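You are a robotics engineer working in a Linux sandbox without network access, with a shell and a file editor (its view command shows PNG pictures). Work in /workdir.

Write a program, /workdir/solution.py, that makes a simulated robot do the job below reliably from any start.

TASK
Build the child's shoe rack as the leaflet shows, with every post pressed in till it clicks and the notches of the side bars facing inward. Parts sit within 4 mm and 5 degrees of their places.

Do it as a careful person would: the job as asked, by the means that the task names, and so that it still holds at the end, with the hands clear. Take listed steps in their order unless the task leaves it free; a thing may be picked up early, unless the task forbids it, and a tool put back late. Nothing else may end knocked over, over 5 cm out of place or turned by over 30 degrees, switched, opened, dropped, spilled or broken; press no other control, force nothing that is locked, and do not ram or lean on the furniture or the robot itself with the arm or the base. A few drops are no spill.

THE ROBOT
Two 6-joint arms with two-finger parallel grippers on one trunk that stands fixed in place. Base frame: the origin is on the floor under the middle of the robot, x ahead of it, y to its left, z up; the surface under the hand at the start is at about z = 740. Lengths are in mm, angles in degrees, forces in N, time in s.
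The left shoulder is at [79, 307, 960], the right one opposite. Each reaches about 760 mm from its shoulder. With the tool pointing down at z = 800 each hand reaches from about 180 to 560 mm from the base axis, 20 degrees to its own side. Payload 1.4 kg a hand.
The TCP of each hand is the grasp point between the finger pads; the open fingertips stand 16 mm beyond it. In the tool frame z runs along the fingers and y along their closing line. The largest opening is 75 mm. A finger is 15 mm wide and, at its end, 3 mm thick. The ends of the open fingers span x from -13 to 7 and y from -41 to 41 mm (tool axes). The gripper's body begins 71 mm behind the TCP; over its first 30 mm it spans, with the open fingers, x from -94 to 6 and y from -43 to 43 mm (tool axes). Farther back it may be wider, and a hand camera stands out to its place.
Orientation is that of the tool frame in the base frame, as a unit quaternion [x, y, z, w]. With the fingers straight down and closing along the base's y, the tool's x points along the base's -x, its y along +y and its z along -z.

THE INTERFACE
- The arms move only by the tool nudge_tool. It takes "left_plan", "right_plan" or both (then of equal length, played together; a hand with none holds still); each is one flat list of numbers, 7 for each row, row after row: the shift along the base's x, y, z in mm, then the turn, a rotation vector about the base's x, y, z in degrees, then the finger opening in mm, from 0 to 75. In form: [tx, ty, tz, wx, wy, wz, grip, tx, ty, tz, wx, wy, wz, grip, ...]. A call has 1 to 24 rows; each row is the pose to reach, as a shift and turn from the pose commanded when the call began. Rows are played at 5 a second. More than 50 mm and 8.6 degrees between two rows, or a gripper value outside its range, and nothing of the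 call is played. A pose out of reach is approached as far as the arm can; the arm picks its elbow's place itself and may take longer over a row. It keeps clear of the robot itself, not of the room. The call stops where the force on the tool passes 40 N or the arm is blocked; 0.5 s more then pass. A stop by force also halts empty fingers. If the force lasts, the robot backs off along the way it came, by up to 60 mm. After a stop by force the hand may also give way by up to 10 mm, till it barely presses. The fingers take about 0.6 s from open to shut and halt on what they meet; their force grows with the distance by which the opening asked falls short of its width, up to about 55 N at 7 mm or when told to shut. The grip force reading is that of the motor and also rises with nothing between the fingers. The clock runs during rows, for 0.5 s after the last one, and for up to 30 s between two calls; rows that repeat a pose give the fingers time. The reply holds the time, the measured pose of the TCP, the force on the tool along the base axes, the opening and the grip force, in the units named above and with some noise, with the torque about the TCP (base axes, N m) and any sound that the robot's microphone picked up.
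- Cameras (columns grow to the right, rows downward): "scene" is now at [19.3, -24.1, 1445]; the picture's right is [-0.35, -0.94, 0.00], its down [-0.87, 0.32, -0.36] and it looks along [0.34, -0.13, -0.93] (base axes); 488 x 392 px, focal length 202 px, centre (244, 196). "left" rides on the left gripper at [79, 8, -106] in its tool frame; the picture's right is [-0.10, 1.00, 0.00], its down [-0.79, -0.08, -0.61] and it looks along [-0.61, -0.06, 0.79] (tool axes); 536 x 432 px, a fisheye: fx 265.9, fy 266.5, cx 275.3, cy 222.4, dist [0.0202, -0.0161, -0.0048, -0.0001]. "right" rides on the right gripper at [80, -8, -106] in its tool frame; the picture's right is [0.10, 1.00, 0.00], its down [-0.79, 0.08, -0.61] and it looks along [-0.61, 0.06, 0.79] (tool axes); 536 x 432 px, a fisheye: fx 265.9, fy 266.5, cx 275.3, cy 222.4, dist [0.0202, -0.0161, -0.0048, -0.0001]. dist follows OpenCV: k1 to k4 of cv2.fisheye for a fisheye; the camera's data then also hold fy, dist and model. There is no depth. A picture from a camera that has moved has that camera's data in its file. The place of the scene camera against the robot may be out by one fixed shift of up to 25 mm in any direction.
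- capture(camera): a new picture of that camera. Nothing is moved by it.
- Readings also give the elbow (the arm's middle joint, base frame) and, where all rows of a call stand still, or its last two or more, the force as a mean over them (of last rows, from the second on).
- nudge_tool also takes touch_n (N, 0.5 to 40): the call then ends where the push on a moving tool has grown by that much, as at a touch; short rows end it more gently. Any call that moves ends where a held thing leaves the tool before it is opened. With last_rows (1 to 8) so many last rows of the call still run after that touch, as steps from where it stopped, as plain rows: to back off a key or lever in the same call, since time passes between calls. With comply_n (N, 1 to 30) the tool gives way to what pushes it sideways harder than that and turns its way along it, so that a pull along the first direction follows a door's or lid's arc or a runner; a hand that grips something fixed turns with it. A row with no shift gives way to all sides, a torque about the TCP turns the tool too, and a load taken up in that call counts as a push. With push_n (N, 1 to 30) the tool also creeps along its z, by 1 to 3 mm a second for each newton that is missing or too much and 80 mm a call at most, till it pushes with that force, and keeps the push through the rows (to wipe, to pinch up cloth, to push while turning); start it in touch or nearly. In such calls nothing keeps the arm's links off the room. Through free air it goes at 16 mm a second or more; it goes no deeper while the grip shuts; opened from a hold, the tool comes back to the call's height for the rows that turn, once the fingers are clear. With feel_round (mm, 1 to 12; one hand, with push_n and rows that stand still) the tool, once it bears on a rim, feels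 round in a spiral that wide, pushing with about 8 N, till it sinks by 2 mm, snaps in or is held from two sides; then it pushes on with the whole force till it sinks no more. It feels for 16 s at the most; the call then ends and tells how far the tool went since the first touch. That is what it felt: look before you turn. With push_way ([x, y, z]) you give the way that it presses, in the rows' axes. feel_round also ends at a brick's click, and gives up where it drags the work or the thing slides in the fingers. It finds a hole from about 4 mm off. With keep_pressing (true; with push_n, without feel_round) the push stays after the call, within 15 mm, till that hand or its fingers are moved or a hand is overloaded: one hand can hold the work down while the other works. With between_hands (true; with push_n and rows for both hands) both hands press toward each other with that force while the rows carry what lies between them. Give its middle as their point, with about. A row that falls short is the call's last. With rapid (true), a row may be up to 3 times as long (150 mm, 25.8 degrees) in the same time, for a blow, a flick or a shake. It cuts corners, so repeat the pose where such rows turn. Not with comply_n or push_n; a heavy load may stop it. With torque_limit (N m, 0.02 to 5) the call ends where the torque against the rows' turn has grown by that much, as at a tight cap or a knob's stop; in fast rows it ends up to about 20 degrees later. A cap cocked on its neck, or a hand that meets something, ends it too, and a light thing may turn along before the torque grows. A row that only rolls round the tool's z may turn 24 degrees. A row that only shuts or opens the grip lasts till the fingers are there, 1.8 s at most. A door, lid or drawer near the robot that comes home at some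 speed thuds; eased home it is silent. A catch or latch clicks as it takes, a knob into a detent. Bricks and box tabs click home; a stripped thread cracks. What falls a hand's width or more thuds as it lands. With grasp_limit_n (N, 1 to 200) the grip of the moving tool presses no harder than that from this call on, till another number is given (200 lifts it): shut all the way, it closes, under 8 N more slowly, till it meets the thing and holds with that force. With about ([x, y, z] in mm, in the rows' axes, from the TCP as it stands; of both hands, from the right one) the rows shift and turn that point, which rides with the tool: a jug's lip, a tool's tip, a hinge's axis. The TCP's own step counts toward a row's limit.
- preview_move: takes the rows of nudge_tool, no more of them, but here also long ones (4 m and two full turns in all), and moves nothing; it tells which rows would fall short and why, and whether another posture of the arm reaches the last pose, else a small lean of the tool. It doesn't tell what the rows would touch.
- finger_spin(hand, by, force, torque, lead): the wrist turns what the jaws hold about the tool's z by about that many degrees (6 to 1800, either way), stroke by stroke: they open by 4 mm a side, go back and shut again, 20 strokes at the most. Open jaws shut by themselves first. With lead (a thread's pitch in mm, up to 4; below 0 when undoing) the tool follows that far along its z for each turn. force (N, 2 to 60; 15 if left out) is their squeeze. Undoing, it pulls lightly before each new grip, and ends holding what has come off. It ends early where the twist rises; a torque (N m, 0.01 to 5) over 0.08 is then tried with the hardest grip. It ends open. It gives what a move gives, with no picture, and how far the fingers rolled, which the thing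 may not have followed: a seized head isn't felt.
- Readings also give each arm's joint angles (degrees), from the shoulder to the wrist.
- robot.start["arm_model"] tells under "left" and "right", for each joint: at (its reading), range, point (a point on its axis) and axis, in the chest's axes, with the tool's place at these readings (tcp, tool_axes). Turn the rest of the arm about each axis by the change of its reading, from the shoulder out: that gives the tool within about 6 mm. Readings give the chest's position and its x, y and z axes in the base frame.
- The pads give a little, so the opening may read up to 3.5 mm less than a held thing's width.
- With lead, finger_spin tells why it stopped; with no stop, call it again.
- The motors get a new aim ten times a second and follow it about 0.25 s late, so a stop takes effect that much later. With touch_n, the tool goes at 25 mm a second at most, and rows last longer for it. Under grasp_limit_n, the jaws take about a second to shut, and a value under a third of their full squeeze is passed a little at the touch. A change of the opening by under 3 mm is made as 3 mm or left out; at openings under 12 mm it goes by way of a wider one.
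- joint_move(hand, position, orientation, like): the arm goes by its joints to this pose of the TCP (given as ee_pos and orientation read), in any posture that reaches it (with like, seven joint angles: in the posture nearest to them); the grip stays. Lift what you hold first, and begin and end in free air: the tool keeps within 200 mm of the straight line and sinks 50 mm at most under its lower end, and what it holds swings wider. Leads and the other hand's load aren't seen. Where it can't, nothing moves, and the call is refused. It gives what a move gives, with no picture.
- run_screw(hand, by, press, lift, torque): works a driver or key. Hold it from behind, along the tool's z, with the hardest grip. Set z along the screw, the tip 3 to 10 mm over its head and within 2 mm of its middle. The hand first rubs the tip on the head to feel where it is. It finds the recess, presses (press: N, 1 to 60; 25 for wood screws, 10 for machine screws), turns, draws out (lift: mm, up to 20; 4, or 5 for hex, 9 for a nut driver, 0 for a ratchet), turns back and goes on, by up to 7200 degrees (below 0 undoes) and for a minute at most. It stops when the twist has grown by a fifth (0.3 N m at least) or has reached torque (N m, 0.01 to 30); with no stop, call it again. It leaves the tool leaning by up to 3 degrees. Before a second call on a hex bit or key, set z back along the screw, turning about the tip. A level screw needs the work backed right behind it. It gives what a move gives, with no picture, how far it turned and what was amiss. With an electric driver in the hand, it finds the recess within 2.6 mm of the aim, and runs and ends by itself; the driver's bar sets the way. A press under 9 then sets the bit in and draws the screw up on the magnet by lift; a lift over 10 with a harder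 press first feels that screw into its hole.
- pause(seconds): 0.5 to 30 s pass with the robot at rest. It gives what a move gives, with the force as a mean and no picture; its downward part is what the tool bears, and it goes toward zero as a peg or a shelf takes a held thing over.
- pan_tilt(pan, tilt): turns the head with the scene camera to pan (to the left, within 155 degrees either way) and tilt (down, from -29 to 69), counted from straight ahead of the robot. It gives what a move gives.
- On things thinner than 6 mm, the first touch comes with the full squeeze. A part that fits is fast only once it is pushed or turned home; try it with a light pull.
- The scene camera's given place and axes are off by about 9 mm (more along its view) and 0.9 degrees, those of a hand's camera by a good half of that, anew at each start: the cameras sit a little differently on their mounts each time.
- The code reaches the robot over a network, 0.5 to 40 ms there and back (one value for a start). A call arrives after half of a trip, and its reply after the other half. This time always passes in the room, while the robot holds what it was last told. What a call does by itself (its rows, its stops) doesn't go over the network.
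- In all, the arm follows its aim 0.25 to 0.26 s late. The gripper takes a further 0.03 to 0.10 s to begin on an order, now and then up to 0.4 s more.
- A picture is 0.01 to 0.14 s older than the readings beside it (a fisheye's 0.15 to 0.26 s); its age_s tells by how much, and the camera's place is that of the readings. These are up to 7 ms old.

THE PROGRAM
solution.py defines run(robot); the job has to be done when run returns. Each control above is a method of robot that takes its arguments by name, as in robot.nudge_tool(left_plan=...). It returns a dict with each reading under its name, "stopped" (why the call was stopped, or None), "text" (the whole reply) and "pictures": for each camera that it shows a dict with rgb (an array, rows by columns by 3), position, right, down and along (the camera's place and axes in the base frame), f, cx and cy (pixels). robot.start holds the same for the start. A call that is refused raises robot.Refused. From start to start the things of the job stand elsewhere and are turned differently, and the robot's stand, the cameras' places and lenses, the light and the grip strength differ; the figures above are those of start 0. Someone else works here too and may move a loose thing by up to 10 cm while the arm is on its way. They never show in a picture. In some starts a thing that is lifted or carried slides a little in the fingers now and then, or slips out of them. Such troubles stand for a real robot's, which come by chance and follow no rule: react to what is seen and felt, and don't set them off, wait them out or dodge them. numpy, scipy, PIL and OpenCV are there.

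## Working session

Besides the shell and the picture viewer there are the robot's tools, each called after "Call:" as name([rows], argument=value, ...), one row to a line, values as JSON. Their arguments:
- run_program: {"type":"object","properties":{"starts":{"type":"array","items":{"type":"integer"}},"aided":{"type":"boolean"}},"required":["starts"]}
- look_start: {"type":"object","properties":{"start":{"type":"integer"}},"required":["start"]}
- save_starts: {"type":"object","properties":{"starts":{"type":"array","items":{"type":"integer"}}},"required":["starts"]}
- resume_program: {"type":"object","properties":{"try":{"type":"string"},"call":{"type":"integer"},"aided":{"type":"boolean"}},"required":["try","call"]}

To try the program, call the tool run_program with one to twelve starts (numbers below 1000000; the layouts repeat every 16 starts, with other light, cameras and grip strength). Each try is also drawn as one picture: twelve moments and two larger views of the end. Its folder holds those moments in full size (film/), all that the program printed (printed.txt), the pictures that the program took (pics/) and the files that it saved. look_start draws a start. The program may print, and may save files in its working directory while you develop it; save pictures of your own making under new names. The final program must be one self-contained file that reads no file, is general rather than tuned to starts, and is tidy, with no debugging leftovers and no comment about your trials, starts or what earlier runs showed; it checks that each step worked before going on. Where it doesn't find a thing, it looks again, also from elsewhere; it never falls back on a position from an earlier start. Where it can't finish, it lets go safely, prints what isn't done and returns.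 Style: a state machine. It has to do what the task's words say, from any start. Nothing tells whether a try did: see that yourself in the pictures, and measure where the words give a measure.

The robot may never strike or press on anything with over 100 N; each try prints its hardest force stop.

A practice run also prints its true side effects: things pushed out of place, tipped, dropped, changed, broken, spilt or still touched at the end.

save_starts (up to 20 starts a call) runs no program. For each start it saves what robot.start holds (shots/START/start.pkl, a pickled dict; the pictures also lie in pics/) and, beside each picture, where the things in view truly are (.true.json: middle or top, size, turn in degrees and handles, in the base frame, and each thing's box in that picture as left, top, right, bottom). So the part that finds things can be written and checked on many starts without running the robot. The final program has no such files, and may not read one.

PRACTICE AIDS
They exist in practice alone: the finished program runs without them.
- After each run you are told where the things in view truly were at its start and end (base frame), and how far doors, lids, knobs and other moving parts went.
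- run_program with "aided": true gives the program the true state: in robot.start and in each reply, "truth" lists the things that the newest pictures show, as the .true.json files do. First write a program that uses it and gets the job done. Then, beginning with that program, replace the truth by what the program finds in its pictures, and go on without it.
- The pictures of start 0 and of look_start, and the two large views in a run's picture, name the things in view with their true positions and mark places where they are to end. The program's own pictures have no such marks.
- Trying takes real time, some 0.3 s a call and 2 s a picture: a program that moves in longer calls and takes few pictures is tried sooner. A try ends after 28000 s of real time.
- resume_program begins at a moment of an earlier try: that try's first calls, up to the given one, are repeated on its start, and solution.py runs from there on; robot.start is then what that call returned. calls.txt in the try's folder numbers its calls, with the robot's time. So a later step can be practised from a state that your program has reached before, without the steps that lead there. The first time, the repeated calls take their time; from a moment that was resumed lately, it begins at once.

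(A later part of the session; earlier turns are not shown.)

View /workdir/v/a.png

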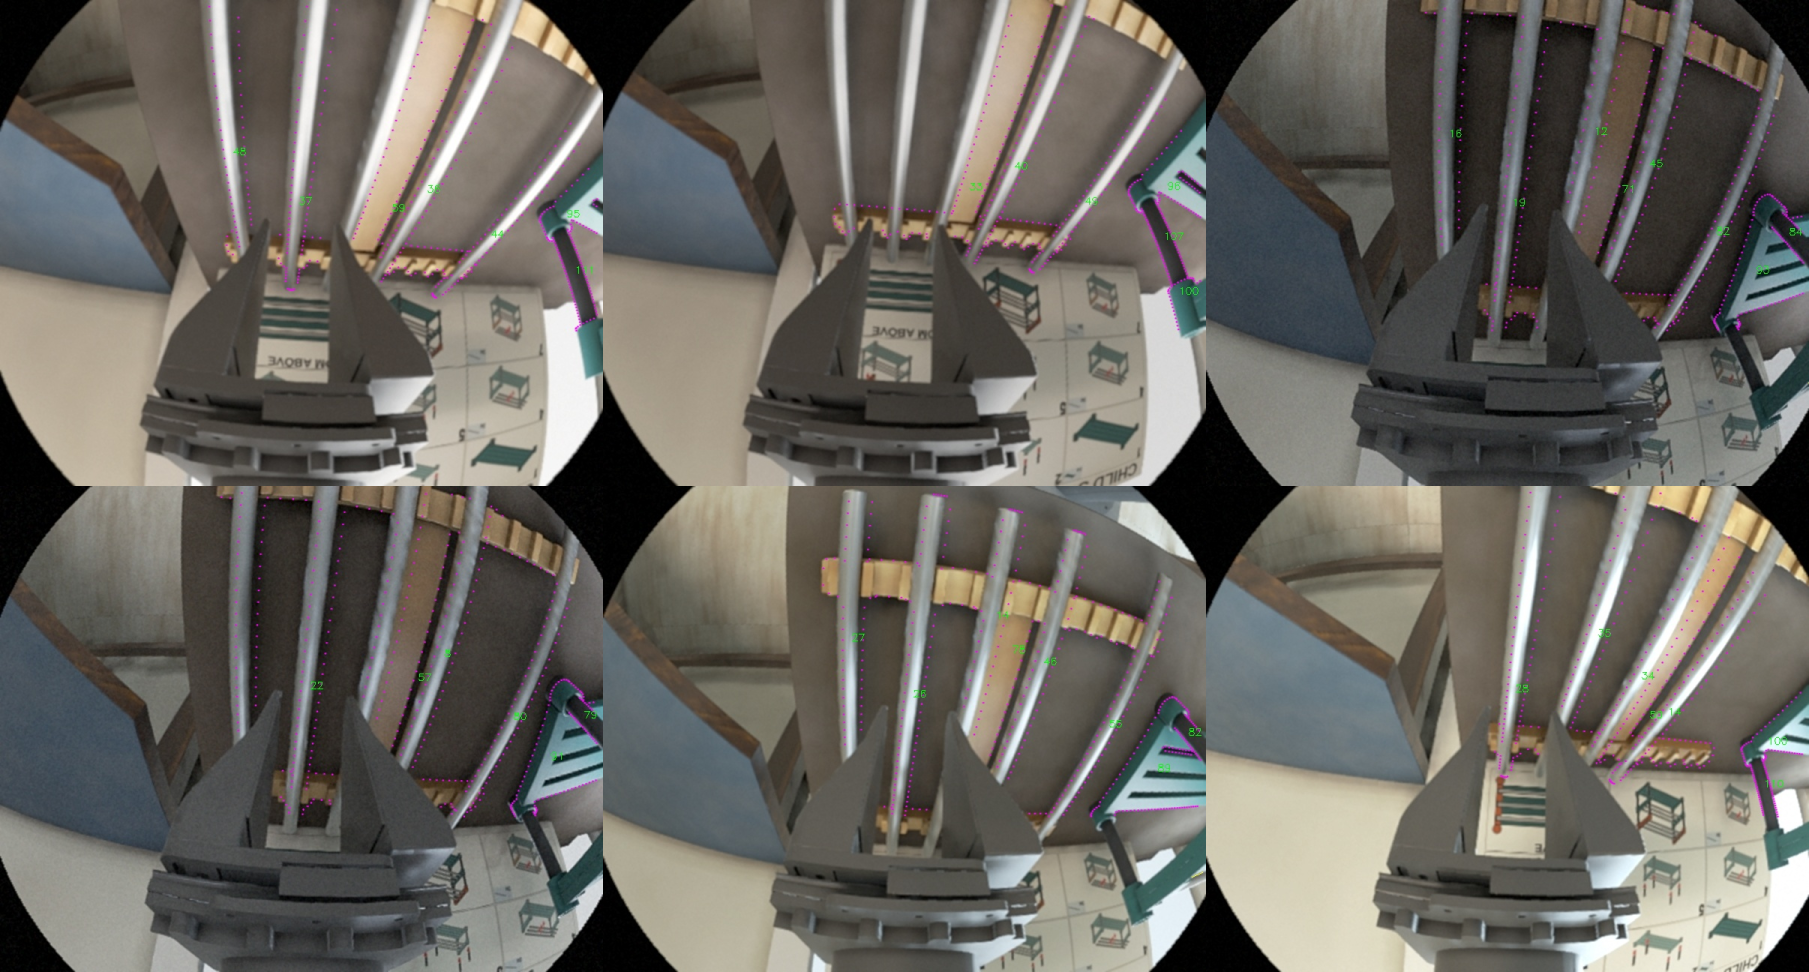

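```bash
cd /workdir; cat > dev/t78.py <<'EOF'
from common import *
for run in ('22.9','22.14','22.4','22.1'):
    f=folder(run); print('==',run)
    last=None
    for a in sorted(glob.glob(f+'/snaps/truth*.pkl'),key=number):
        n=number(a); tr=truth_of(f,n); rs=[x for x in tr if x['name']=='rack rail' and x['centre'][2]<770]
        if len(rs)<3 or n>345: continue
        job=snap(run,n); b=job.belief; H=b.things[2]
        if H.pose is None: continue
        other=[x['name'] for x in tr if x['name'] not in NAMES]
        mine=sorted([apply(inv(H.pose),t.pose[:3,3])[1] for t in b.of(RAIL) if t.base is H])
        s=(np.round(mine,1),[(x['centre'],x['yaw']) for x in rs][:2])
        print(n,'holder',H.pose[:2,3],'%.1f'%np.degrees(np.arctan2(H.pose[1,0],H.pose[0,0])),'rel',s[0],'true',s[1],set(other))
EOF
python dev/t78.py | cut -c1-260
```

```text
== 22.9
28 holder [ 417.18 -315.93] 0.4 rel [-100.3  -60.3  -20.2   19.7   59.7   99.9] true [([413.0, -225.0, 758.0], 0.0), ([413.0, -265.0, 758.0], 0.0)] set()
32 holder [ 420.44 -314.31] 0.6 rel [-100.6  -60.3  -20.2   19.7   59.6   99.8] true [([413.0, -225.0, 758.0], 0.0), ([413.0, -265.0, 758.0], 0.0)] set()
36 holder [ 420.31 -314.56] 0.5 rel [-100.6  -60.3  -20.2   19.7   59.6   99.8] true [([413.0, -225.0, 758.0], 0.0), ([413.0, -265.0, 758.0], 0.0)] set()
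43 holder [ 420.22 -314.1 ] 0.6 rel [-100.6  -60.3  -20.2   19.7   59.6   99.8] true [([413.0, -225.0, 758.0], 0.0), ([413.0, -265.0, 758.0], 0.0)] set()
50 holder [ 419.78 -311.27] 0.8 rel [-100.6  -60.3  -20.2   19.7   59.6   99.8] true [([413.0, -225.0, 758.0], 0.0), ([413.0, -265.0, 758.0], 0.0)] set()
57 holder [ 419.78 -311.33] 0.8 rel [-100.6  -60.3  -20.2   19.7   59.6   99.8] true [([413.0, -225.0, 758.0], 0.0), ([413.0, -265.0, 758.0], 0.0)] set()
61 holder [ 419.84 -311.38] 0.8 rel [-100.6  -60.3  -20.2   19.7   59.6   99.8] true [([413.0, -225.0, 758.0], 0.0), ([413.0, -265.0, 758.0], 0.0)] set()
64 holder [ 417.21 -312.51] 0.6 rel [-100.6  -60.3  -20.2   19.7   59.6   99.8] true [([413.0, -225.0, 758.0], 0.0), ([413.0, -265.0, 758.0], 0.0)] set()
66 holder [ 417.36 -312.51] 0.6 rel [-100.6  -60.3  -20.2   19.7   59.6   99.7] true [([413.0, -225.0, 758.0], 0.0), ([413.0, -265.0, 758.0], 0.0)] set()
75 holder [ 417.37 -312.43] 0.6 rel [-100.6  -60.3  -20.2   19.7   59.6   99.7] true [([413.0, -225.0, 758.0], 0.0), ([413.0, -265.0, 758.0], 0.0)] set()
85 holder [ 417.17 -312.49] 0.6 rel [-100.6  -60.3  -20.2   19.7   59.6   99.7] true [([413.0, -225.0, 758.0], 0.0), ([413.0, -265.0, 758.0], 0.0)] set()
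89 holder [ 417.55 -312.28] 0.6 rel [-100.5  -60.3  -20.2   19.7   59.6   99.6] true [([413.0, -225.0, 758.0], 0.0), ([413.0, -265.0, 758.0], 0.0)] set()
94 holder [ 417.55 -312.77] 0.6 rel [-100.5  -60.3  -20.2   19.6   59.4   99.4] true [([413.0, -225.0, 758.0], 0.0), ([413.0, -265.0, 758.0], 0.0)] set()
96 holder [ 417.67 -312.97] 0.6 rel [-100.5  -60.3  -20.3   19.6   59.3   99.3] true [([413.0, -225.0, 758.0], 0.0), ([413.0, -265.0, 758.0], 0.0)] set()
107 holder [ 417.57 -313.1 ] 0.6 rel [-100.5  -60.3  -20.2   19.5   59.2   99.2] true [([413.0, -225.0, 758.0], 0.0), ([413.0, -265.0, 758.0], 0.0)] set()
114 holder [ 417.54 -313.01] 0.6 rel [-100.5  -60.3  -20.2   19.5   59.2   99.2] true [([413.0, -225.0, 758.0], 0.0), ([413.0, -265.0, 758.0], 0.0)] set()
118 holder [ 417.63 -313.13] 0.6 rel [-100.5  -60.3  -20.2   19.5   59.2   99.2] true [([413.0, -225.0, 758.0], 0.0), ([413.0, -265.0, 758.0], 0.0)] set()
121 holder [ 416.98 -313.39] 0.5 rel [-100.5  -60.3  -20.3   19.5   59.2   99.2] true [([413.0, -225.0, 758.0], 0.0), ([413.0, -265.0, 758.0], 0.0)] set()
123 holder [ 416.9  -313.51] 0.5 rel [-100.5  -60.3  -20.3   19.5   59.2   99.2] true [([413.0, -225.0, 758.0], 0.0), ([413.0, -265.0, 758.0], 0.0)] set()
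133 holder [ 416.71 -313.55] 0.5 rel [-100.5  -60.3  -20.3   19.5   59.2   99.2] true [([413.0, -225.0, 758.0], 0.0), ([413.0, -265.0, 758.0], 0.0)] set()
143 holder [ 416.66 -313.57] 0.5 rel [-100.5  -60.3  -20.3   19.5   59.2   99.2] true [([413.0, -225.0, 758.0], 0.0), ([413.0, -265.0, 758.0], 0.0)] set()
147 holder [ 417.48 -313.7 ] 0.6 rel [-100.5  -60.3  -20.4   19.4   59.    99.1] true [([413.0, -225.0, 758.0], 0.0), ([413.0, -265.0, 758.0], 0.0)] set()
150 holder [ 416.78 -314.66] 0.5 rel [-100.6  -60.5  -20.5   19.3   59.    99.1] true [([413.0, -225.0, 758.0], 0.0), ([413.0, -265.0, 758.0], 0.0)] set()
152 holder [ 416.91 -314.74] 0.5 rel [-100.5  -60.5  -20.5   19.3   59.    99.1] true [([413.0, -225.0, 758.0], 0.0), ([413.0, -265.0, 758.0], 0.0)] set()
169 holder [ 416.94 -314.96] 0.5 rel [-100.6  -60.5  -20.6   19.2   59.    99.1] true [([413.0, -225.0, 758.0], 0.0), ([413.0, -265.0, 758.0], 0.0)] set()
177 holder [ 417.2  -314.88] 0.5 rel [-100.5  -60.5  -20.6   19.2   59.    99.1] true [([413.0, -225.0, 758.0], 0.0), ([413.0, -265.0, 758.0], 0.0)] set()
181 holder [ 417.19 -314.87] 0.5 rel [-100.6  -60.5  -20.6   19.2   59.    99.1] true [([413.0, -225.0, 758.0], 0.0), ([413.0, -265.0, 758.0], 0.0)] set()
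185 holder [ 417.24 -314.87] 0.5 rel [-100.5  -60.5  -20.6   19.2   59.    99.1] true [([413.0, -225.0, 758.0], 0.0), ([413.0, -265.0, 758.0], 0.0)] set()
187 holder [ 417.32 -314.88] 0.5 rel [-100.6  -60.6  -20.6   19.2   59.    99. ] true [([413.0, -225.0, 758.0], 0.0), ([413.0, -265.0, 758.0], 0.0)] set()
190 holder [ 417.32 -314.88] 0.5 rel [-100.6  -60.6  -20.6   19.2   59.    99.1] true [([413.0, -225.0, 758.0], 0.0), ([413.0, -265.0, 758.0], 0.0)] set()
196 holder [ 417.32 -314.89] 0.5 rel [-100.6  -60.6  -20.6   19.2   59.    99.1] true [([413.0, -225.0, 758.0], 0.0), ([413.0, -265.0, 758.0], 0.0)] set()
201 holder [ 417.34 -314.91] 0.5 rel [-100.6  -60.6  -20.6   19.2   59.    99.1] true [([413.0, -225.0, 758.0], 0.0), ([413.0, -265.0, 758.0], 0.0)] set()
209 holder [ 417.28 -315.02] 0.5 rel [-100.6  -60.6  -20.6   19.2   59.    99.1] true [([413.0, -225.0, 758.0], 0.0), ([413.0, -265.0, 758.0], 0.0)] set()
213 holder [ 417.3  -315.04] 0.5 rel [-100.6  -60.6  -20.6   19.2   59.    99.1] true [([413.0, -225.0, 758.0], 0.0), ([413.0, -265.0, 758.0], 0.0)] set()
218 holder [ 417.3  -315.12] 0.5 rel [-100.5  -60.5  -20.6   19.2   59.    99.1] true [([413.0, -225.0, 758.0], 0.0), ([413.0, -265.0, 758.0], 0.0)] set()
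220 holder [ 417.27 -315.1 ] 0.5 rel [-100.6  -60.6  -20.6   19.2   59.    99.1] true [([413.0, -225.0, 758.0], 0.0), ([413.0, -265.0, 758.0], 0.0)] set()
224 holder [ 417.26 -315.13] 0.5 rel [-100.6  -60.6  -20.6   19.2   59.    99.1] true [([413.0, -225.0, 758.0], 0.0), ([413.0, -265.0, 758.0], 0.0)] set()
230 holder [ 417.24 -315.14] 0.5 rel [-100.6  -60.6  -20.6   19.2   59.    99.1] true [([413.0, -225.0, 758.0], 0.0), ([413.0, -265.0, 758.0], 0.0)] set()
234 holder [ 417.24 -315.15] 0.5 rel [-100.6  -60.6  -20.6   19.2   59.    99.1] true [([413.0, -225.0, 758.0], 0.0), ([413.0, -265.0, 758.0], 0.0)] set()
244 holder [ 417.27 -315.49] 0.5 rel [-100.5  -60.4  -20.5   19.4   99.3] true [([413.0, -226.0, 758.0], 0.0), ([413.0, -306.0, 758.0], 0.0)] set()
256 holder [ 417.21 -315.59] 0.5 rel [-100.5  -60.4  -20.5   19.4   99.3] true [([413.0, -226.0, 758.0], 0.0), ([413.0, -306.0, 758.0], 0.0)] set()
259 holder [ 418.07 -314.86] 0.6 rel [-100.5  -60.4  -20.5   19.4   99.3] true [([413.0, -226.0, 758.0], 0.0), ([413.0, -306.0, 758.0], 0.0)] set()
262 holder [ 417.89 -314.84] 0.5 rel [-100.5  -20.5   19.4   99.2] true [([413.0, -226.0, 758.0], 0.0), ([413.0, -306.0, 758.0], 0.0)] set()
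265 holder [ 418.23 -314.6 ] 0.6 rel [-60.   19.4  99.2] true [([413.0, -226.0, 758.0], 0.0), ([413.0, -306.0, 758.0], 0.0)] set()
268 holder [ 418.28 -314.57] 0.6 rel [-100.   -60.   -20.    19.4   99.1] true [([413.0, -226.0, 758.0], 0.0), ([413.0, -306.0, 758.0], 0.0)] set()
272 holder [ 418.25 -314.55] 0.6 rel [-100.   -20.    99.1] true [([413.0, -226.0, 758.0], 0.0), ([413.0, -306.0, 758.0], 0.0)] set()
280 holder [ 418.76 -315.16] 0.6 rel [-100.2  -60.   -20.4   20. ] true [([413.0, -306.0, 758.0], 0.0), ([413.0, -346.0, 758.0], 0.0)] set()
290 holder [ 418.6  -315.18] 0.6 rel [-100.2  -60.   -20.5   20. ] true [([413.0, -306.0, 758.0], 0.0), ([413.0, -346.0, 758.0], 0.0)] set()
293 holder [ 418.95 -314.62] 0.8 rel [-100.2  -60.   -20.5   20. ] true [([413.0, -306.0, 758.0], 0.0), ([413.0, -346.0, 758.0], 0.0)] set()
297 holder [ 418.75 -314.63] 0.7 rel [-100.2  -20.5   20. ] true [([413.0, -306.0, 758.0], 0.0), ([413.0, -346.0, 758.0], 0.0)] set()
300 holder [ 418.97 -314.22] 0.7 rel [-60.] true [([413.0, -306.0, 758.0], 0.0), ([413.0, -346.0, 758.0], 0.0)] set()
303 holder [ 418.98 -314.45] 0.7 rel [-100.  -60.  -20.   20.] true [([413.0, -306.0, 758.0], 0.0), ([413.0, -346.0, 758.0], 0.0)] set()
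307 holder [ 418.87 -314.4 ] 0.7 rel [-100.  -20.   20.] true [([413.0, -306.0, 758.0], 0.0), ([413.0, -346.0, 758.0], 0.0)] set()
315 holder [ 419.17 -314.59] 0.7 rel [-100.3  -60.   -20.5] true [([413.0, -344.0, 758.0], 0.0), ([413.0, -384.0, 758.0], 0.0)] set()
325 holder [ 419.08 -314.71] 0.7 rel [-100.3  -60.   -20.5] true [([413.0, -344.0, 758.0], 0.0), ([413.0, -384.0, 758.0], 0.0)] set()
329 holder [ 419.14 -314.8 ] 0.7 rel [-100.3  -60.   -20.5] true [([413.0, -344.0, 758.0], 0.0), ([413.0, -384.0, 758.0], 0.0)] set()
333 holder [ 420.4  -318.34] 0.7 rel [-100.3  -59.9  -20.4] true [([413.0, -344.0, 758.0], 0.0), ([413.0, -384.0, 758.0], 0.0)] set()
345 holder [ 420.97 -318.26] 0.8 rel [-100.3  -59.9  -20.4] true [([413.0, -344.0, 758.0], 0.0), ([413.0, -384.0, 758.0], 0.0)] set()
== 22.14
28 holder [ 423.74 -313.99] 0.7 rel [-100.2  -60.2  -20.    19.9   59.8   99.9] true [([417.0, -222.0, 758.0], 0.0), ([417.0, -262.0, 758.0], 0.0)] set()
32 holder [ 424.33 -313.16] 0.6 rel [-100.2  -60.4  -20.    19.8   59.7   99.8] true [([417.0, -222.0, 758.0], 0.0), ([417.0, -262.0, 758.0], 0.0)] set()
36 holder [ 424.33 -314.05] 0.4 rel [-100.2  -60.4  -20.    19.8   59.7   99.8] true [([417.0, -222.0, 758.0], 0.0), ([417.0, -262.0, 758.0], 0.0)] set()
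40 holder [ 425.   -314.02] 0.5 rel [-100.2  -60.4  -20.1   19.7   59.6   99.7] true [([417.0, -222.0, 758.0], 0.0), ([417.0, -262.0, 758.0], 0.0)] set()
44 holder [ 425.39 -313.73] 0.6 rel [-100.2  -60.4  -20.1   19.8   59.6   99.7] true [([417.0, -222.0, 758.0], 0.0), ([417.0, -262.0, 758.0], 0.0)] set()
48 holder [ 425.59 -313.88] 0.6 rel [-100.2  -60.4  -20.1   19.8   59.6   99.7] true [([417.0, -222.0, 758.0], 0.0), ([417.0, -262.0, 758.0], 0.0)] set()
52 holder [ 425.58 -313.58] 0.7 rel [-100.2  -60.4  -20.1   19.8   59.6   99.7] true [([417.0, -222.0, 758.0], 0.0), ([417.0, -262.0, 758.0], 0.0)] set()
56 holder [ 425.71 -313.49] 0.6 rel [-100.2  -60.4  -20.1   19.8   59.6   99.7] true [([417.0, -222.0, 758.0], 0.0), ([417.0, -262.0, 758.0], 0.0)] set()
63 holder [ 425.76 -313.35] 0.7 rel [-100.2  -60.4  -20.1   19.8   59.6   99.7] true [([417.0, -222.0, 758.0], 0.0), ([417.0, -262.0, 758.0], 0.0)] set()
67 holder [ 425.95 -313.29] 0.7 rel [-100.3  -60.4  -20.1   19.8   59.6   99.7] true [([417.0, -222.0, 758.0], 0.0), ([417.0, -262.0, 758.0], 0.0)] set()
70 holder [ 423.55 -314.39] 0.5 rel [-100.3  -60.4  -20.1   19.7   59.6   99.7] true [([417.0, -222.0, 758.0], 0.0), ([417.0, -262.0, 758.0], 0.0)] set()
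72 holder [ 423.63 -314.42] 0.5 rel [-100.3  -60.4  -20.1   19.7   59.6   99.7] true [([417.0, -222.0, 758.0], 0.0), ([417.0, -262.0, 758.0], 0.0)] set()
81 holder [ 423.64 -314.44] 0.5 rel [-100.3  -60.4  -20.1   19.7   59.6   99.7] true [([417.0, -222.0, 758.0], 0.0), ([417.0, -262.0, 758.0], 0.0)] set()
92 holder [ 423.62 -314.55] 0.5 rel [-100.3  -60.4  -20.1   19.7   59.6   99.7] true [([417.0, -222.0, 758.0], 0.0), ([417.0, -262.0, 758.0], 0.0)] set()
96 holder [ 423.69 -314.13] 0.5 rel [-100.3  -60.4  -20.1   19.7   59.6   99.6] true [([417.0, -222.0, 758.0], 0.0), ([417.0, -262.0, 758.0], 0.0)] set()
100 holder [ 423.37 -315.17] 0.6 rel [-100.2  -60.3  -19.9   19.9   59.7   99.7] true [([417.0, -222.0, 758.0], 0.0), ([417.0, -262.0, 758.0], 0.0)] set()
102 holder [ 423.38 -315.44] 0.6 rel [-100.2  -60.3  -20.    19.8   59.6   99.6] true [([417.0, -222.0, 758.0], 0.0), ([417.0, -262.0, 758.0], 0.0)] set()
117 holder [ 423.49 -315.49] 0.6 rel [-100.2  -60.3  -20.    19.8   59.7   99.6] true [([417.0, -222.0, 758.0], 0.0), ([417.0, -262.0, 758.0], 0.0)] set()
124 holder [ 423.46 -315.45] 0.6 rel [-100.2  -60.3  -20.    19.8   59.6   99.6] true [([417.0, -222.0, 758.0], 0.0), ([417.0, -262.0, 758.0], 0.0)] set()
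128 holder [ 423.39 -315.43] 0.6 rel [-100.2  -60.3  -20.    19.8   59.6   99.6] true [([417.0, -222.0, 758.0], 0.0), ([417.0, -262.0, 758.0], 0.0)] set()
131 holder [ 421.89 -316.14] 0.5 rel [-100.2  -60.3  -20.    19.8   59.7   99.6] true [([417.0, -222.0, 758.0], 0.0), ([417.0, -262.0, 758.0], 0.0)] set()
133 holder [ 421.98 -316.16] 0.5 rel [-100.2  -60.3  -20.    19.8   59.7   99.6] true [([417.0, -222.0, 758.0], 0.0), ([417.0, -262.0, 758.0], 0.0)] set()
146 holder [ 421.79 -316.21] 0.5 rel [-100.2  -60.3  -20.    19.8   59.7   99.6] true [([417.0, -222.0, 758.0], 0.0), ([417.0, -262.0, 758.0], 0.0)] set()
156 holder [ 421.76 -316.21] 0.5 rel [-100.2  -60.3  -20.    19.8   59.7   99.6] true [([417.0, -222.0, 758.0], 0.0), ([417.0, -262.0, 758.0], 0.0)] set()
160 holder [ 421.84 -315.98] 0.5 rel [-100.3  -60.4  -20.    19.8   59.6   99.6] true [([417.0, -222.0, 758.0], 0.0), ([417.0, -262.0, 758.0], 0.0)] set()
163 holder [ 422.05 -315.94] 0.5 rel [-100.3  -60.4  -20.    19.8   59.6   99.6] true [([417.0, -222.0, 758.0], 0.0), ([417.0, -262.0, 758.0], 0.0)] set()
165 holder [ 421.96 -315.92] 0.5 rel [-100.3  -60.4  -20.    19.8   59.6   99.6] true [([417.0, -222.0, 758.0], 0.0), ([417.0, -262.0, 758.0], 0.0)] set()
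184 holder [ 421.9  -316.04] 0.5 rel [-100.3  -60.4  -20.    19.8   59.6   99.6] true [([417.0, -222.0, 758.0], 0.0), ([417.0, -262.0, 758.0], 0.0)] set()
195 holder [ 421.95 -315.65] 0.5 rel [-100.3  -60.4  -20.    19.8   59.6   99.6] true [([417.0, -222.0, 758.0], 0.0), ([417.0, -262.0, 758.0], 0.0)] set()
205 holder [ 421.96 -315.1 ] 0.6 rel [-100.3  -60.4  -20.1   19.8   59.6   99.5] true [([417.0, -222.0, 758.0], 0.0), ([417.0, -262.0, 758.0], 0.0)] set()
210 holder [ 422.24 -314.92] 0.6 rel [-100.3  -60.4  -20.    19.8   59.6   99.5] true [([417.0, -222.0, 758.0], 0.0), ([417.0, -262.0, 758.0], 0.0)] set()
214 holder [ 422.23 -314.9 ] 0.6 rel [-100.3  -60.4  -20.    19.8   59.6   99.4] true [([417.0, -222.0, 758.0], 0.0), ([417.0, -262.0, 758.0], 0.0)] set()
225 holder [ 422.3  -314.92] 0.6 rel [-100.3  -60.4  -20.    19.8   59.6   99.3] true [([417.0, -222.0, 758.0], 0.0), ([417.0, -262.0, 758.0], 0.0)] set()
234 holder [ 422.17 -314.73] 0.6 rel [-100.3  -60.4  -20.    19.8   59.6   99.3] true [([417.0, -222.0, 758.0], 0.0), ([417.0, -262.0, 758.0], 0.0)] set()
238 holder [ 422.22 -314.73] 0.7 rel [-100.3  -60.4  -20.1   19.8   59.5   99.3] true [([417.0, -222.0, 758.0], 0.0), ([417.0, -262.0, 758.0], 0.0)] set()
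241 holder [ 421.81 -314.83] 0.6 rel [-100.3  -60.4  -20.1   19.8   59.5   99.2] true [([417.0, -222.0, 758.0], 0.0), ([417.0, -262.0, 758.0], 0.0)] set()
243 holder [ 421.85 -314.81] 0.6 rel [-100.4  -60.5  -20.1   19.8   59.5   99.2] true [([417.0, -222.0, 758.0], 0.0), ([417.0, -262.0, 758.0], 0.0)] set()
246 holder [ 421.84 -314.81] 0.6 rel [-100.4  -60.5  -20.1   19.8   59.5   99.1] true [([417.0, -222.0, 758.0], 0.0), ([417.0, -262.0, 758.0], 0.0)] set()
252 holder [ 421.76 -314.85] 0.6 rel [-100.4  -60.5  -20.1   19.8   59.5   99.1] true [([417.0, -222.0, 758.0], 0.0), ([417.0, -262.0, 758.0], 0.0)] set()
257 holder [ 421.71 -314.86] 0.6 rel [-100.4  -60.5  -20.1   19.8   59.5   99.1] true [([417.0, -222.0, 758.0], 0.0), ([417.0, -262.0, 758.0], 0.0)] set()
265 holder [ 421.77 -314.78] 0.6 rel [-100.4  -60.5  -20.1   19.8   59.5   99.1] true [([417.0, -222.0, 758.0], 0.0), ([417.0, -262.0, 758.0], 0.0)] set()
273 holder [ 421.77 -314.81] 0.6 rel [-100.4  -60.5  -20.1   19.8   59.5   99.1] true [([417.0, -222.0, 758.0], 0.0), ([417.0, -262.0, 758.0], 0.0)] set()
< truncated lines 103-128 >
....0)] set()
100 holder [ 464.34 -359.06] -0.4 rel [-100.1  -60.   -20.    20.    59.9  100. ] true [([475.0, -259.0, 758.0], 0.0), ([475.0, -299.0, 758.0], 0.0)] set()
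108 holder [ 464.42 -358.65] -0.4 rel [-100.1  -60.   -20.    20.    59.9  100. ] true [([475.0, -259.0, 758.0], 0.0), ([475.0, -299.0, 758.0], 0.0)] set()
112 holder [ 465.58 -358.8 ] -0.3 rel [-100.2  -60.1  -20.1   19.9   59.7   99.8] true [([475.0, -259.0, 758.0], 0.0), ([475.0, -299.0, 758.0], 0.0)] set()
116 holder [ 465.91 -358.47] -0.3 rel [-100.2  -60.1  -20.1   19.9   59.7   99.6] true [([475.0, -259.0, 758.0], 0.0), ([475.0, -299.0, 758.0], 0.0)] set()
118 holder [ 465.82 -358.58] -0.3 rel [-100.2  -60.2  -20.2   19.9   59.6   99.6] true [([475.0, -259.0, 758.0], 0.0), ([475.0, -299.0, 758.0], 0.0)] set()
127 holder [ 465.84 -358.58] -0.3 rel [-100.2  -60.2  -20.2   19.9   59.6   99.6] true [([475.0, -259.0, 758.0], 0.0), ([475.0, -299.0, 758.0], 0.0)] set()
134 holder [ 465.93 -358.51] -0.3 rel [-100.2  -60.2  -20.2   19.9   59.6   99.5] true [([475.0, -259.0, 758.0], 0.0), ([475.0, -299.0, 758.0], 0.0)] set()
138 holder [ 466.14 -358.59] -0.3 rel [-100.2  -60.2  -20.2   19.9   59.6   99.5] true [([475.0, -259.0, 758.0], 0.0), ([475.0, -299.0, 758.0], 0.0)] set()
142 holder [ 464.33 -359.24] -0.4 rel [-100.2  -60.2  -20.2   19.9   59.6   99.5] true [([475.0, -259.0, 758.0], 0.0), ([475.0, -299.0, 758.0], 0.0)] set()
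144 holder [ 464.55 -359.27] -0.4 rel [-100.2  -60.2  -20.2   19.9   59.6   99.5] true [([475.0, -259.0, 758.0], 0.0), ([475.0, -299.0, 758.0], 0.0)] set()
154 holder [ 464.58 -359.18] -0.4 rel [-100.2  -60.2  -20.2   19.9   59.6   99.5] true [([475.0, -259.0, 758.0], 0.0), ([475.0, -299.0, 758.0], 0.0)] set()
163 holder [ 464.68 -359.19] -0.4 rel [-100.2  -60.2  -20.2   19.9   59.6   99.5] true [([475.0, -259.0, 758.0], 0.0), ([475.0, -299.0, 758.0], 0.0)] set()
167 holder [ 464.89 -359.26] -0.4 rel [-100.3  -60.2  -20.3   19.8   59.5   99.5] true [([475.0, -259.0, 758.0], 0.0), ([475.0, -299.0, 758.0], 0.0)] set()
170 holder [ 465.32 -359.22] -0.3 rel [-100.4  -60.3  -20.1   19.8   59.6   99.5] true [([475.0, -259.0, 758.0], 0.0), ([475.0, -299.0, 758.0], 0.0)] set()
172 holder [ 465.49 -359.37] -0.3 rel [-100.4  -60.4  -20.2   19.8   59.5   99.4] true [([475.0, -259.0, 758.0], 0.0), ([475.0, -299.0, 758.0], 0.0)] set()
182 holder [ 465.48 -359.42] -0.3 rel [-100.5  -60.5  -20.2   19.8   59.5   99.4] true [([475.0, -259.0, 758.0], 0.0), ([475.0, -299.0, 758.0], 0.0)] set()
190 holder [ 465.57 -359.48] -0.3 rel [-100.5  -60.5  -20.2   19.8   59.5   99.4] true [([475.0, -259.0, 758.0], 0.0), ([475.0, -299.0, 758.0], 0.0)] set()
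194 holder [ 465.47 -359.56] -0.3 rel [-100.6  -60.5  -20.2   19.7   59.5   99.4] true [([475.0, -259.0, 758.0], 0.0), ([475.0, -299.0, 758.0], 0.0)] set()
198 holder [ 465.64 -359.57] -0.3 rel [-100.6  -60.5  -20.2   19.7   59.5   99.4] true [([475.0, -259.0, 758.0], 0.0), ([475.0, -299.0, 758.0], 0.0)] set()
200 holder [ 465.64 -359.61] -0.3 rel [-100.6  -60.5  -20.2   19.7   59.5   99.4] true [([475.0, -259.0, 758.0], 0.0), ([475.0, -299.0, 758.0], 0.0)] set()
202 holder [ 465.73 -359.56] -0.3 rel [-100.6  -60.5  -20.2   19.7   59.5   99.4] true [([475.0, -259.0, 758.0], 0.0), ([475.0, -299.0, 758.0], 0.0)] set()
208 holder [ 465.7 -359.6] -0.3 rel [-100.6  -60.5  -20.2   19.7   59.5   99.4] true [([475.0, -259.0, 758.0], 0.0), ([475.0, -299.0, 758.0], 0.0)] set()
212 holder [ 465.74 -359.59] -0.3 rel [-100.6  -60.5  -20.2   19.7   59.5   99.4] true [([475.0, -259.0, 758.0], 0.0), ([475.0, -299.0, 758.0], 0.0)] set()
219 holder [ 465.69 -359.98] -0.3 rel [-100.6  -60.5  -20.2   19.7   59.5   99.4] true [([475.0, -259.0, 758.0], 0.0), ([475.0, -299.0, 758.0], 0.0)] set()
227 holder [ 465.71 -360.22] -0.3 rel [-100.6  -60.5  -20.2   19.7   59.5   99.4] true [([475.0, -259.0, 758.0], 0.0), ([475.0, -299.0, 758.0], 0.0)] set()
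231 holder [ 465.91 -360.18] -0.3 rel [-100.6  -60.6  -20.2   19.7   59.4   99.4] true [([475.0, -259.0, 758.0], 0.0), ([475.0, -299.0, 758.0], 0.0)] set()
236 holder [ 465.71 -360.25] -0.3 rel [-100.6  -60.6  -20.2   19.7   59.4   99.4] true [([475.0, -259.0, 758.0], 0.0), ([475.0, -299.0, 758.0], 0.0)] set()
238 holder [ 465.75 -360.24] -0.3 rel [-100.6  -60.6  -20.2   19.7   59.4   99.3] true [([475.0, -259.0, 758.0], 0.0), ([475.0, -299.0, 758.0], 0.0)] set()
242 holder [ 465.72 -360.23] -0.3 rel [-100.6  -60.6  -20.2   19.7   59.5   99.3] true [([475.0, -259.0, 758.0], 0.0), ([475.0, -299.0, 758.0], 0.0)] set()
248 holder [ 465.73 -360.25] -0.3 rel [-100.6  -60.7  -20.2   19.6   59.5   99.4] true [([475.0, -259.0, 758.0], 0.0), ([475.0, -299.0, 758.0], 0.0)] set()
255 holder [ 465.77 -360.27] -0.3 rel [-100.6  -60.7   19.5   59.5   99.4] true [([475.0, -259.0, 758.0], 0.0), ([475.0, -299.0, 758.0], 0.0)] set()
262 holder [ 466.18 -360.57] -0.2 rel [-100.5  -60.5   19.9   99.7] true [([475.0, -259.0, 758.0], 0.0), ([475.0, -339.0, 758.0], 0.0)] set()
274 holder [ 466.23 -360.56] -0.2 rel [-100.5  -60.5   19.9   99.7] true [([475.0, -259.0, 758.0], 0.0), ([475.0, -339.0, 758.0], 0.0)] set()
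277 holder [ 465.38 -361.68] -0.1 rel [-100.5  -60.5   19.9   99.7] true [([475.0, -259.0, 758.0], 0.0), ([475.0, -339.0, 758.0], 0.0)] set()
281 holder [ 465.23 -361.65] -0.1 rel [19.9 99.7] true [([475.0, -259.0, 758.0], 0.0), ([475.0, -339.0, 758.0], 0.0)] set()
288 holder [ 465.32 -361.68] -0.1 rel [-100.   -60.   -20.    99.6] true [([475.0, -259.0, 758.0], 0.0), ([475.0, -379.0, 758.0], 0.0)] set()
298 holder [ 465.3  -361.74] -0.1 rel [-100.   -60.   -20.    99.6] true [([475.0, -259.0, 758.0], 0.0), ([475.0, -379.0, 758.0], 0.0)] set()
301 holder [ 464.54 -361.22] -0.1 rel [-100.   -60.   -20.    99.6] true [([475.0, -259.0, 758.0], 0.0), ([475.0, -379.0, 758.0], 0.0)] set()
309 holder [ 464.2  -361.09] -0.1 rel [-100.   -20.    99.6] true [([475.0, -255.0, 758.0], 0.0), ([475.0, -376.0, 758.0], 0.0)] set()
319 holder [ 464.31 -361.01] -0.2 rel [-100.   -20.    99.6] true [([475.0, -255.0, 758.0], 0.0), ([475.0, -376.0, 758.0], 0.0)] set()
323 holder [ 465.15 -359.54] 0.0 rel [-100.   -20.    99.6] true [([475.0, -255.0, 758.0], 0.0), ([475.0, -376.0, 758.0], 0.0)] set()
327 holder [ 466.26 -360.  ] 0.1 rel [-100.   -20.    99.6] true [([475.0, -255.0, 758.0], 0.0), ([475.0, -376.0, 758.0], 0.0)] set()
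330 holder [ 466.92 -360.03] 0.1 rel [-100.   -20.    99.6] true [([475.0, -255.0, 758.0], 0.0), ([475.0, -376.0, 758.0], 0.0)] set()
334 holder [ 467.22 -360.19] 0.1 rel [-100.   -20.    99.6] true [([475.0, -255.0, 758.0], 0.0), ([475.0, -376.0, 758.0], 0.0)] set()
344 holder [ 467.03 -360.18] 0.1 rel [-100.   -20.    99.6] true [([475.0, -255.0, 758.0], 0.0), ([475.0, -376.0, 758.0], 0.0)] set()
== 22.1
28 holder [ 368.64 -244.75] -1.5 rel [-100.3  -60.3  -20.2   20.    59.9  100. ] true [([371.0, -144.0, 758.0], -1.0), ([370.0, -184.0, 758.0], -1.0)] set()
32 holder [ 362.   -247.88] -2.2 rel [-100.6  -60.5  -20.3   20.    59.8  100. ] true [([371.0, -144.0, 758.0], -1.0), ([370.0, -184.0, 758.0], -1.0)] set()
36 holder [ 361.85 -247.22] -2.2 rel [-100.6  -60.5  -20.3   20.    59.8  100. ] true [([371.0, -144.0, 758.0], -1.0), ([370.0, -184.0, 758.0], -1.0)] set()
40 holder [ 361.72 -246.15] -2.1 rel [-100.5  -60.5  -20.4   20.    59.8   99.9] true [([371.0, -144.0, 758.0], -1.0), ([370.0, -184.0, 758.0], -1.0)] set()
44 holder [ 361.83 -245.93] -2.1 rel [-100.5  -60.6  -20.4   19.9   59.7   99.8] true [([371.0, -144.0, 758.0], -1.0), ([370.0, -184.0, 758.0], -1.0)] set()
48 holder [ 362.02 -246.09] -2.1 rel [-100.5  -60.6  -20.4   19.9   59.7   99.8] true [([371.0, -144.0, 758.0], -1.0), ([370.0, -184.0, 758.0], -1.0)] set()
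52 holder [ 361.81 -245.36] -2.0 rel [-100.5  -60.6  -20.4   19.9   59.7   99.8] true [([371.0, -144.0, 758.0], -1.0), ([370.0, -184.0, 758.0], -1.0)] set()
59 holder [ 361.68 -244.56] -2.0 rel [-100.5  -60.6  -20.4   19.9   59.7   99.8] true [([371.0, -144.0, 758.0], -1.0), ([370.0, -184.0, 758.0], -1.0)] set()
66 holder [ 361.38 -244.01] -1.9 rel [-100.5  -60.6  -20.4   19.9   59.7   99.8] true [([371.0, -144.0, 758.0], -1.0), ([370.0, -184.0, 758.0], -1.0)] set()
73 holder [ 361.39 -244.08] -1.9 rel [-100.5  -60.6  -20.4   19.9   59.7   99.8] true [([371.0, -144.0, 758.0], -1.0), ([370.0, -184.0, 758.0], -1.0)] set()
77 holder [ 361.41 -244.1 ] -1.9 rel [-100.5  -60.6  -20.4   19.9   59.7   99.8] true [([371.0, -144.0, 758.0], -1.0), ([370.0, -184.0, 758.0], -1.0)] set()
81 holder [ 360.92 -245.17] -2.0 rel [-100.5  -60.6  -20.4   19.9   59.7   99.8] true [([371.0, -144.0, 758.0], -1.0), ([370.0, -184.0, 758.0], -1.0)] set()
83 holder [ 360.99 -245.11] -2.0 rel [-100.5  -60.6  -20.4   19.9   59.7   99.8] true [([371.0, -144.0, 758.0], -1.0), ([370.0, -184.0, 758.0], -1.0)] set()
93 holder [ 360.97 -245.19] -2.0 rel [-100.5  -60.6  -20.4   19.9   59.7   99.8] true [([371.0, -144.0, 758.0], -1.0), ([370.0, -184.0, 758.0], -1.0)] set()
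104 holder [ 360.99 -245.17] -2.0 rel [-100.5  -60.6  -20.4   19.9   59.7   99.8] true [([371.0, -144.0, 758.0], -1.0), ([370.0, -184.0, 758.0], -1.0)] set()
108 holder [ 361.05 -244.92] -1.9 rel [-100.6  -60.6  -20.4   19.9   59.6   99.6] true [([371.0, -144.0, 758.0], -1.0), ([370.0, -184.0, 758.0], -1.0)] set()
112 holder [ 360.92 -244.79] -1.9 rel [-100.6  -60.6  -20.4   19.9   59.5   99.6] true [([371.0, -144.0, 758.0], -1.0), ([370.0, -184.0, 758.0], -1.0)] set()
114 holder [ 360.98 -244.79] -1.9 rel [-100.6  -60.7  -20.5   20.    59.4   99.5] true [([371.0, -144.0, 758.0], -1.0), ([370.0, -184.0, 758.0], -1.0)] set()
130 holder [ 360.93 -244.75] -1.9 rel [-100.6  -60.7  -20.5   20.    59.4   99.5] true [([371.0, -144.0, 758.0], -1.0), ([370.0, -184.0, 758.0], -1.0)] set()
137 holder [ 360.94 -244.71] -1.9 rel [-100.6  -60.7  -20.5   20.    59.4   99.5] true [([371.0, -144.0, 758.0], -1.0), ([370.0, -184.0, 758.0], -1.0)] set()
141 holder [ 360.91 -244.73] -1.9 rel [-100.6  -60.7  -20.5   20.    59.4   99.5] true [([371.0, -144.0, 758.0], -1.0), ([370.0, -184.0, 758.0], -1.0)] set()
146 holder [ 360.57 -245.28] -1.9 rel [-100.6  -60.7  -20.5   20.    59.4   99.5] true [([371.0, -144.0, 758.0], -1.0), ([370.0, -184.0, 758.0], -1.0)] set()
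148 holder [ 360.58 -245.31] -1.9 rel [-100.6  -60.7  -20.5   20.    59.4   99.5] true [([371.0, -144.0, 758.0], -1.0), ([370.0, -184.0, 758.0], -1.0)] set()
159 holder [ 360.69 -245.31] -1.9 rel [-100.6  -60.7  -20.5   20.    59.4   99.5] true [([371.0, -144.0, 758.0], -1.0), ([370.0, -184.0, 758.0], -1.0)] set()
169 holder [ 360.69 -245.31] -1.9 rel [-100.6  -60.7  -20.5   20.    59.4   99.5] true [([371.0, -144.0, 758.0], -1.0), ([370.0, -184.0, 758.0], -1.0)] set()
174 holder [ 360.45 -244.99] -1.9 rel [-100.6  -60.7  -20.5   20.    59.3   99.5] true [([371.0, -144.0, 758.0], -1.0), ([370.0, -184.0, 758.0], -1.0)] set()
180 holder [ 360.58 -245.34] -1.9 rel [-100.6  -60.8  -20.6   20.    59.2   99.5] true [([371.0, -144.0, 758.0], -1.0), ([370.0, -184.0, 758.0], -1.0)] set()
182 holder [ 360.65 -245.41] -1.9 rel [-60.8 -20.6  19.9  59.2  99.5] true [([371.0, -144.0, 758.0], -1.0), ([370.0, -184.0, 758.0], -1.0)] set()
193 holder [ 360.44 -245.66] -2.0 rel [-60.8 -20.7  19.9  59.1  99.4] true [([371.0, -144.0, 758.0], -1.0), ([370.0, -184.0, 758.0], -1.0)] set()
200 holder [ 360.37 -245.46] -1.9 rel [-60.8 -20.7  19.9  59.1  99.4] true [([371.0, -144.0, 758.0], -1.0), ([370.0, -184.0, 758.0], -1.0)] set()
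204 holder [ 360.44 -245.32] -1.9 rel [-60.8 -20.7  19.9  59.1  99.4] true [([371.0, -144.0, 758.0], -1.0), ([370.0, -184.0, 758.0], -1.0)] set()
209 holder [ 360.58 -245.35] -1.9 rel [-60.8 -20.7  19.9  59.1  99.4] true [([371.0, -144.0, 758.0], -1.0), ([370.0, -184.0, 758.0], -1.0)] set()
211 holder [ 360.62 -245.28] -1.9 rel [-60.8 -20.7  19.9  59.2  99.4] true [([371.0, -144.0, 758.0], -1.0), ([370.0, -184.0, 758.0], -1.0)] set()
213 holder [ 360.67 -245.26] -1.9 rel [-60.8 -20.7  19.9  59.2  99.4] true [([371.0, -144.0, 758.0], -1.0), ([370.0, -184.0, 758.0], -1.0)] set()
219 holder [ 360.7  -245.24] -1.9 rel [-60.8 -20.7  19.9  59.2  99.4] true [([371.0, -144.0, 758.0], -1.0), ([370.0, -184.0, 758.0], -1.0)] set()
225 holder [ 360.72 -245.23] -1.9 rel [-60.8 -20.7  19.9  59.2  99.4] true [([371.0, -144.0, 758.0], -1.0), ([370.0, -184.0, 758.0], -1.0)] set()
234 holder [ 360.66 -245.1 ] -1.9 rel [-100.   -60.8  -20.7   19.9   59.2   99.4] true [([371.0, -144.0, 758.0], -1.0), ([370.0, -184.0, 758.0], -1.0)] set()
238 holder [ 360.67 -245.06] -1.9 rel [-100.1  -60.9  -20.7   19.9   59.2   99.4] true [([371.0, -144.0, 758.0], -1.0), ([370.0, -184.0, 758.0], -1.0)] set()
242 holder [ 360.11 -245.48] -1.9 rel [-100.1  -60.8  -20.7   19.8   59.2   99.4] true [([371.0, -144.0, 758.0], -1.0), ([370.0, -184.0, 758.0], -1.0)] set()
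244 holder [ 360.1  -245.53] -1.9 rel [-100.2  -60.9  -20.7   19.8   59.2   99.3] true [([371.0, -144.0, 758.0], -1.0), ([370.0, -184.0, 758.0], -1.0)] set()
250 holder [ 359.97 -245.6 ] -1.9 rel [-100.2  -60.8  -20.7   19.7   59.2   99.4] true [([371.0, -144.0, 758.0], -1.0), ([370.0, -184.0, 758.0], -1.0)] set()
256 holder [ 359.91 -245.65] -1.9 rel [-100.2  -60.8  -20.6   19.7   59.3   99.4] true [([371.0, -144.0, 758.0], -1.0), ([370.0, -184.0, 758.0], -1.0)] set()
262 holder [ 359.89 -245.7 ] -1.9 rel [-100.2  -60.8  -20.6   19.7   59.3   99.5] true [([371.0, -144.0, 758.0], -1.0), ([370.0, -184.0, 758.0], -1.0)] set()
270 holder [ 359.86 -245.58] -1.9 rel [-100.2  -60.8  -20.6   19.7   59.3] true [([370.0, -183.0, 758.0], -1.0), ([370.0, -223.0, 758.0], -1.0)] set()
280 holder [ 359.88 -245.35] -2.0 rel [-100.2  -60.8  -20.6   19.7   59.3] true [([370.0, -183.0, 758.0], -1.0), ([370.0, -223.0, 758.0], -1.0)] set()
291 holder [ 359.46 -247.23] -1.6 rel [-100.1  -60.8  -20.6   19.8] true [([370.0, -224.0, 758.0], -1.0), ([369.0, -264.0, 758.0], -1.0)] set()
301 holder [ 359.07 -247.59] -1.5 rel [-100.1  -60.8  -20.6   19.8] true [([370.0, -224.0, 758.0], -1.0), ([369.0, -264.0, 758.0], -1.0)] set()
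310 holder [ 358.82 -248.47] -1.6 rel [-100.2  -20.5   19.8] true [([370.0, -224.0, 758.0], -1.0), ([369.0, -264.0, 758.0], -1.0)] set()
320 holder [ 358.61 -248.1 ] -1.6 rel [-100.2  -20.5   19.8] true [([370.0, -224.0, 758.0], -1.0), ([369.0, -264.0, 758.0], -1.0)] set()
324 holder [ 358.57 -248.34] -1.5 rel [-100.2  -20.5   19.8] true [([370.0, -224.0, 758.0], -1.0), ([369.0, -264.0, 758.0], -1.0)] set()
328 holder [ 357.25 -246.66] -1.6 rel [-100.2  -20.5   19.8] true [([370.0, -224.0, 758.0], -1.0), ([369.0, -264.0, 758.0], -1.0)] set()
336 holder [ 356.83 -246.6 ] -1.6 rel [-100.2  -20.5   19.8] true [([370.0, -224.0, 758.0], -1.0), ([369.0, -264.0, 758.0], -1.0)] set()
344 holder [ 356.81 -246.53] -1.6 rel [-100.2  -20.5   19.8] true [([370.0, -224.0, 758.0], -1.0), ([369.0, -264.0, 758.0], -1.0)] set()
```

```bash
cd /workdir; cat > dev/t79.py <<'EOF'
from common import *
from t62 import replay
ims=[]
for run in ('22.1','22.8'):
    f=folder(run); t=open(f+'/trace.txt').read()
    ns=[(int(c),int(n)) for n,c in re.findall(r'look #(\d+) right.* ra2:\d+/(\d+)',t)]
    ns=[x for x in ns if x[1]>560]; n=max(ns)[1]; print(run,n,max(ns))
    job,v,F=replay(run,n); im=overlay(job.sight,v,s=3,fits=F); ims.append(im[:1000,250:1350])
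cv2.imwrite('/workdir/v/a.png',np.hstack(ims))
EOF
python dev/t79.py
```

```text
22.1 567 (102, 567)
22.8 646 (141, 646)
```

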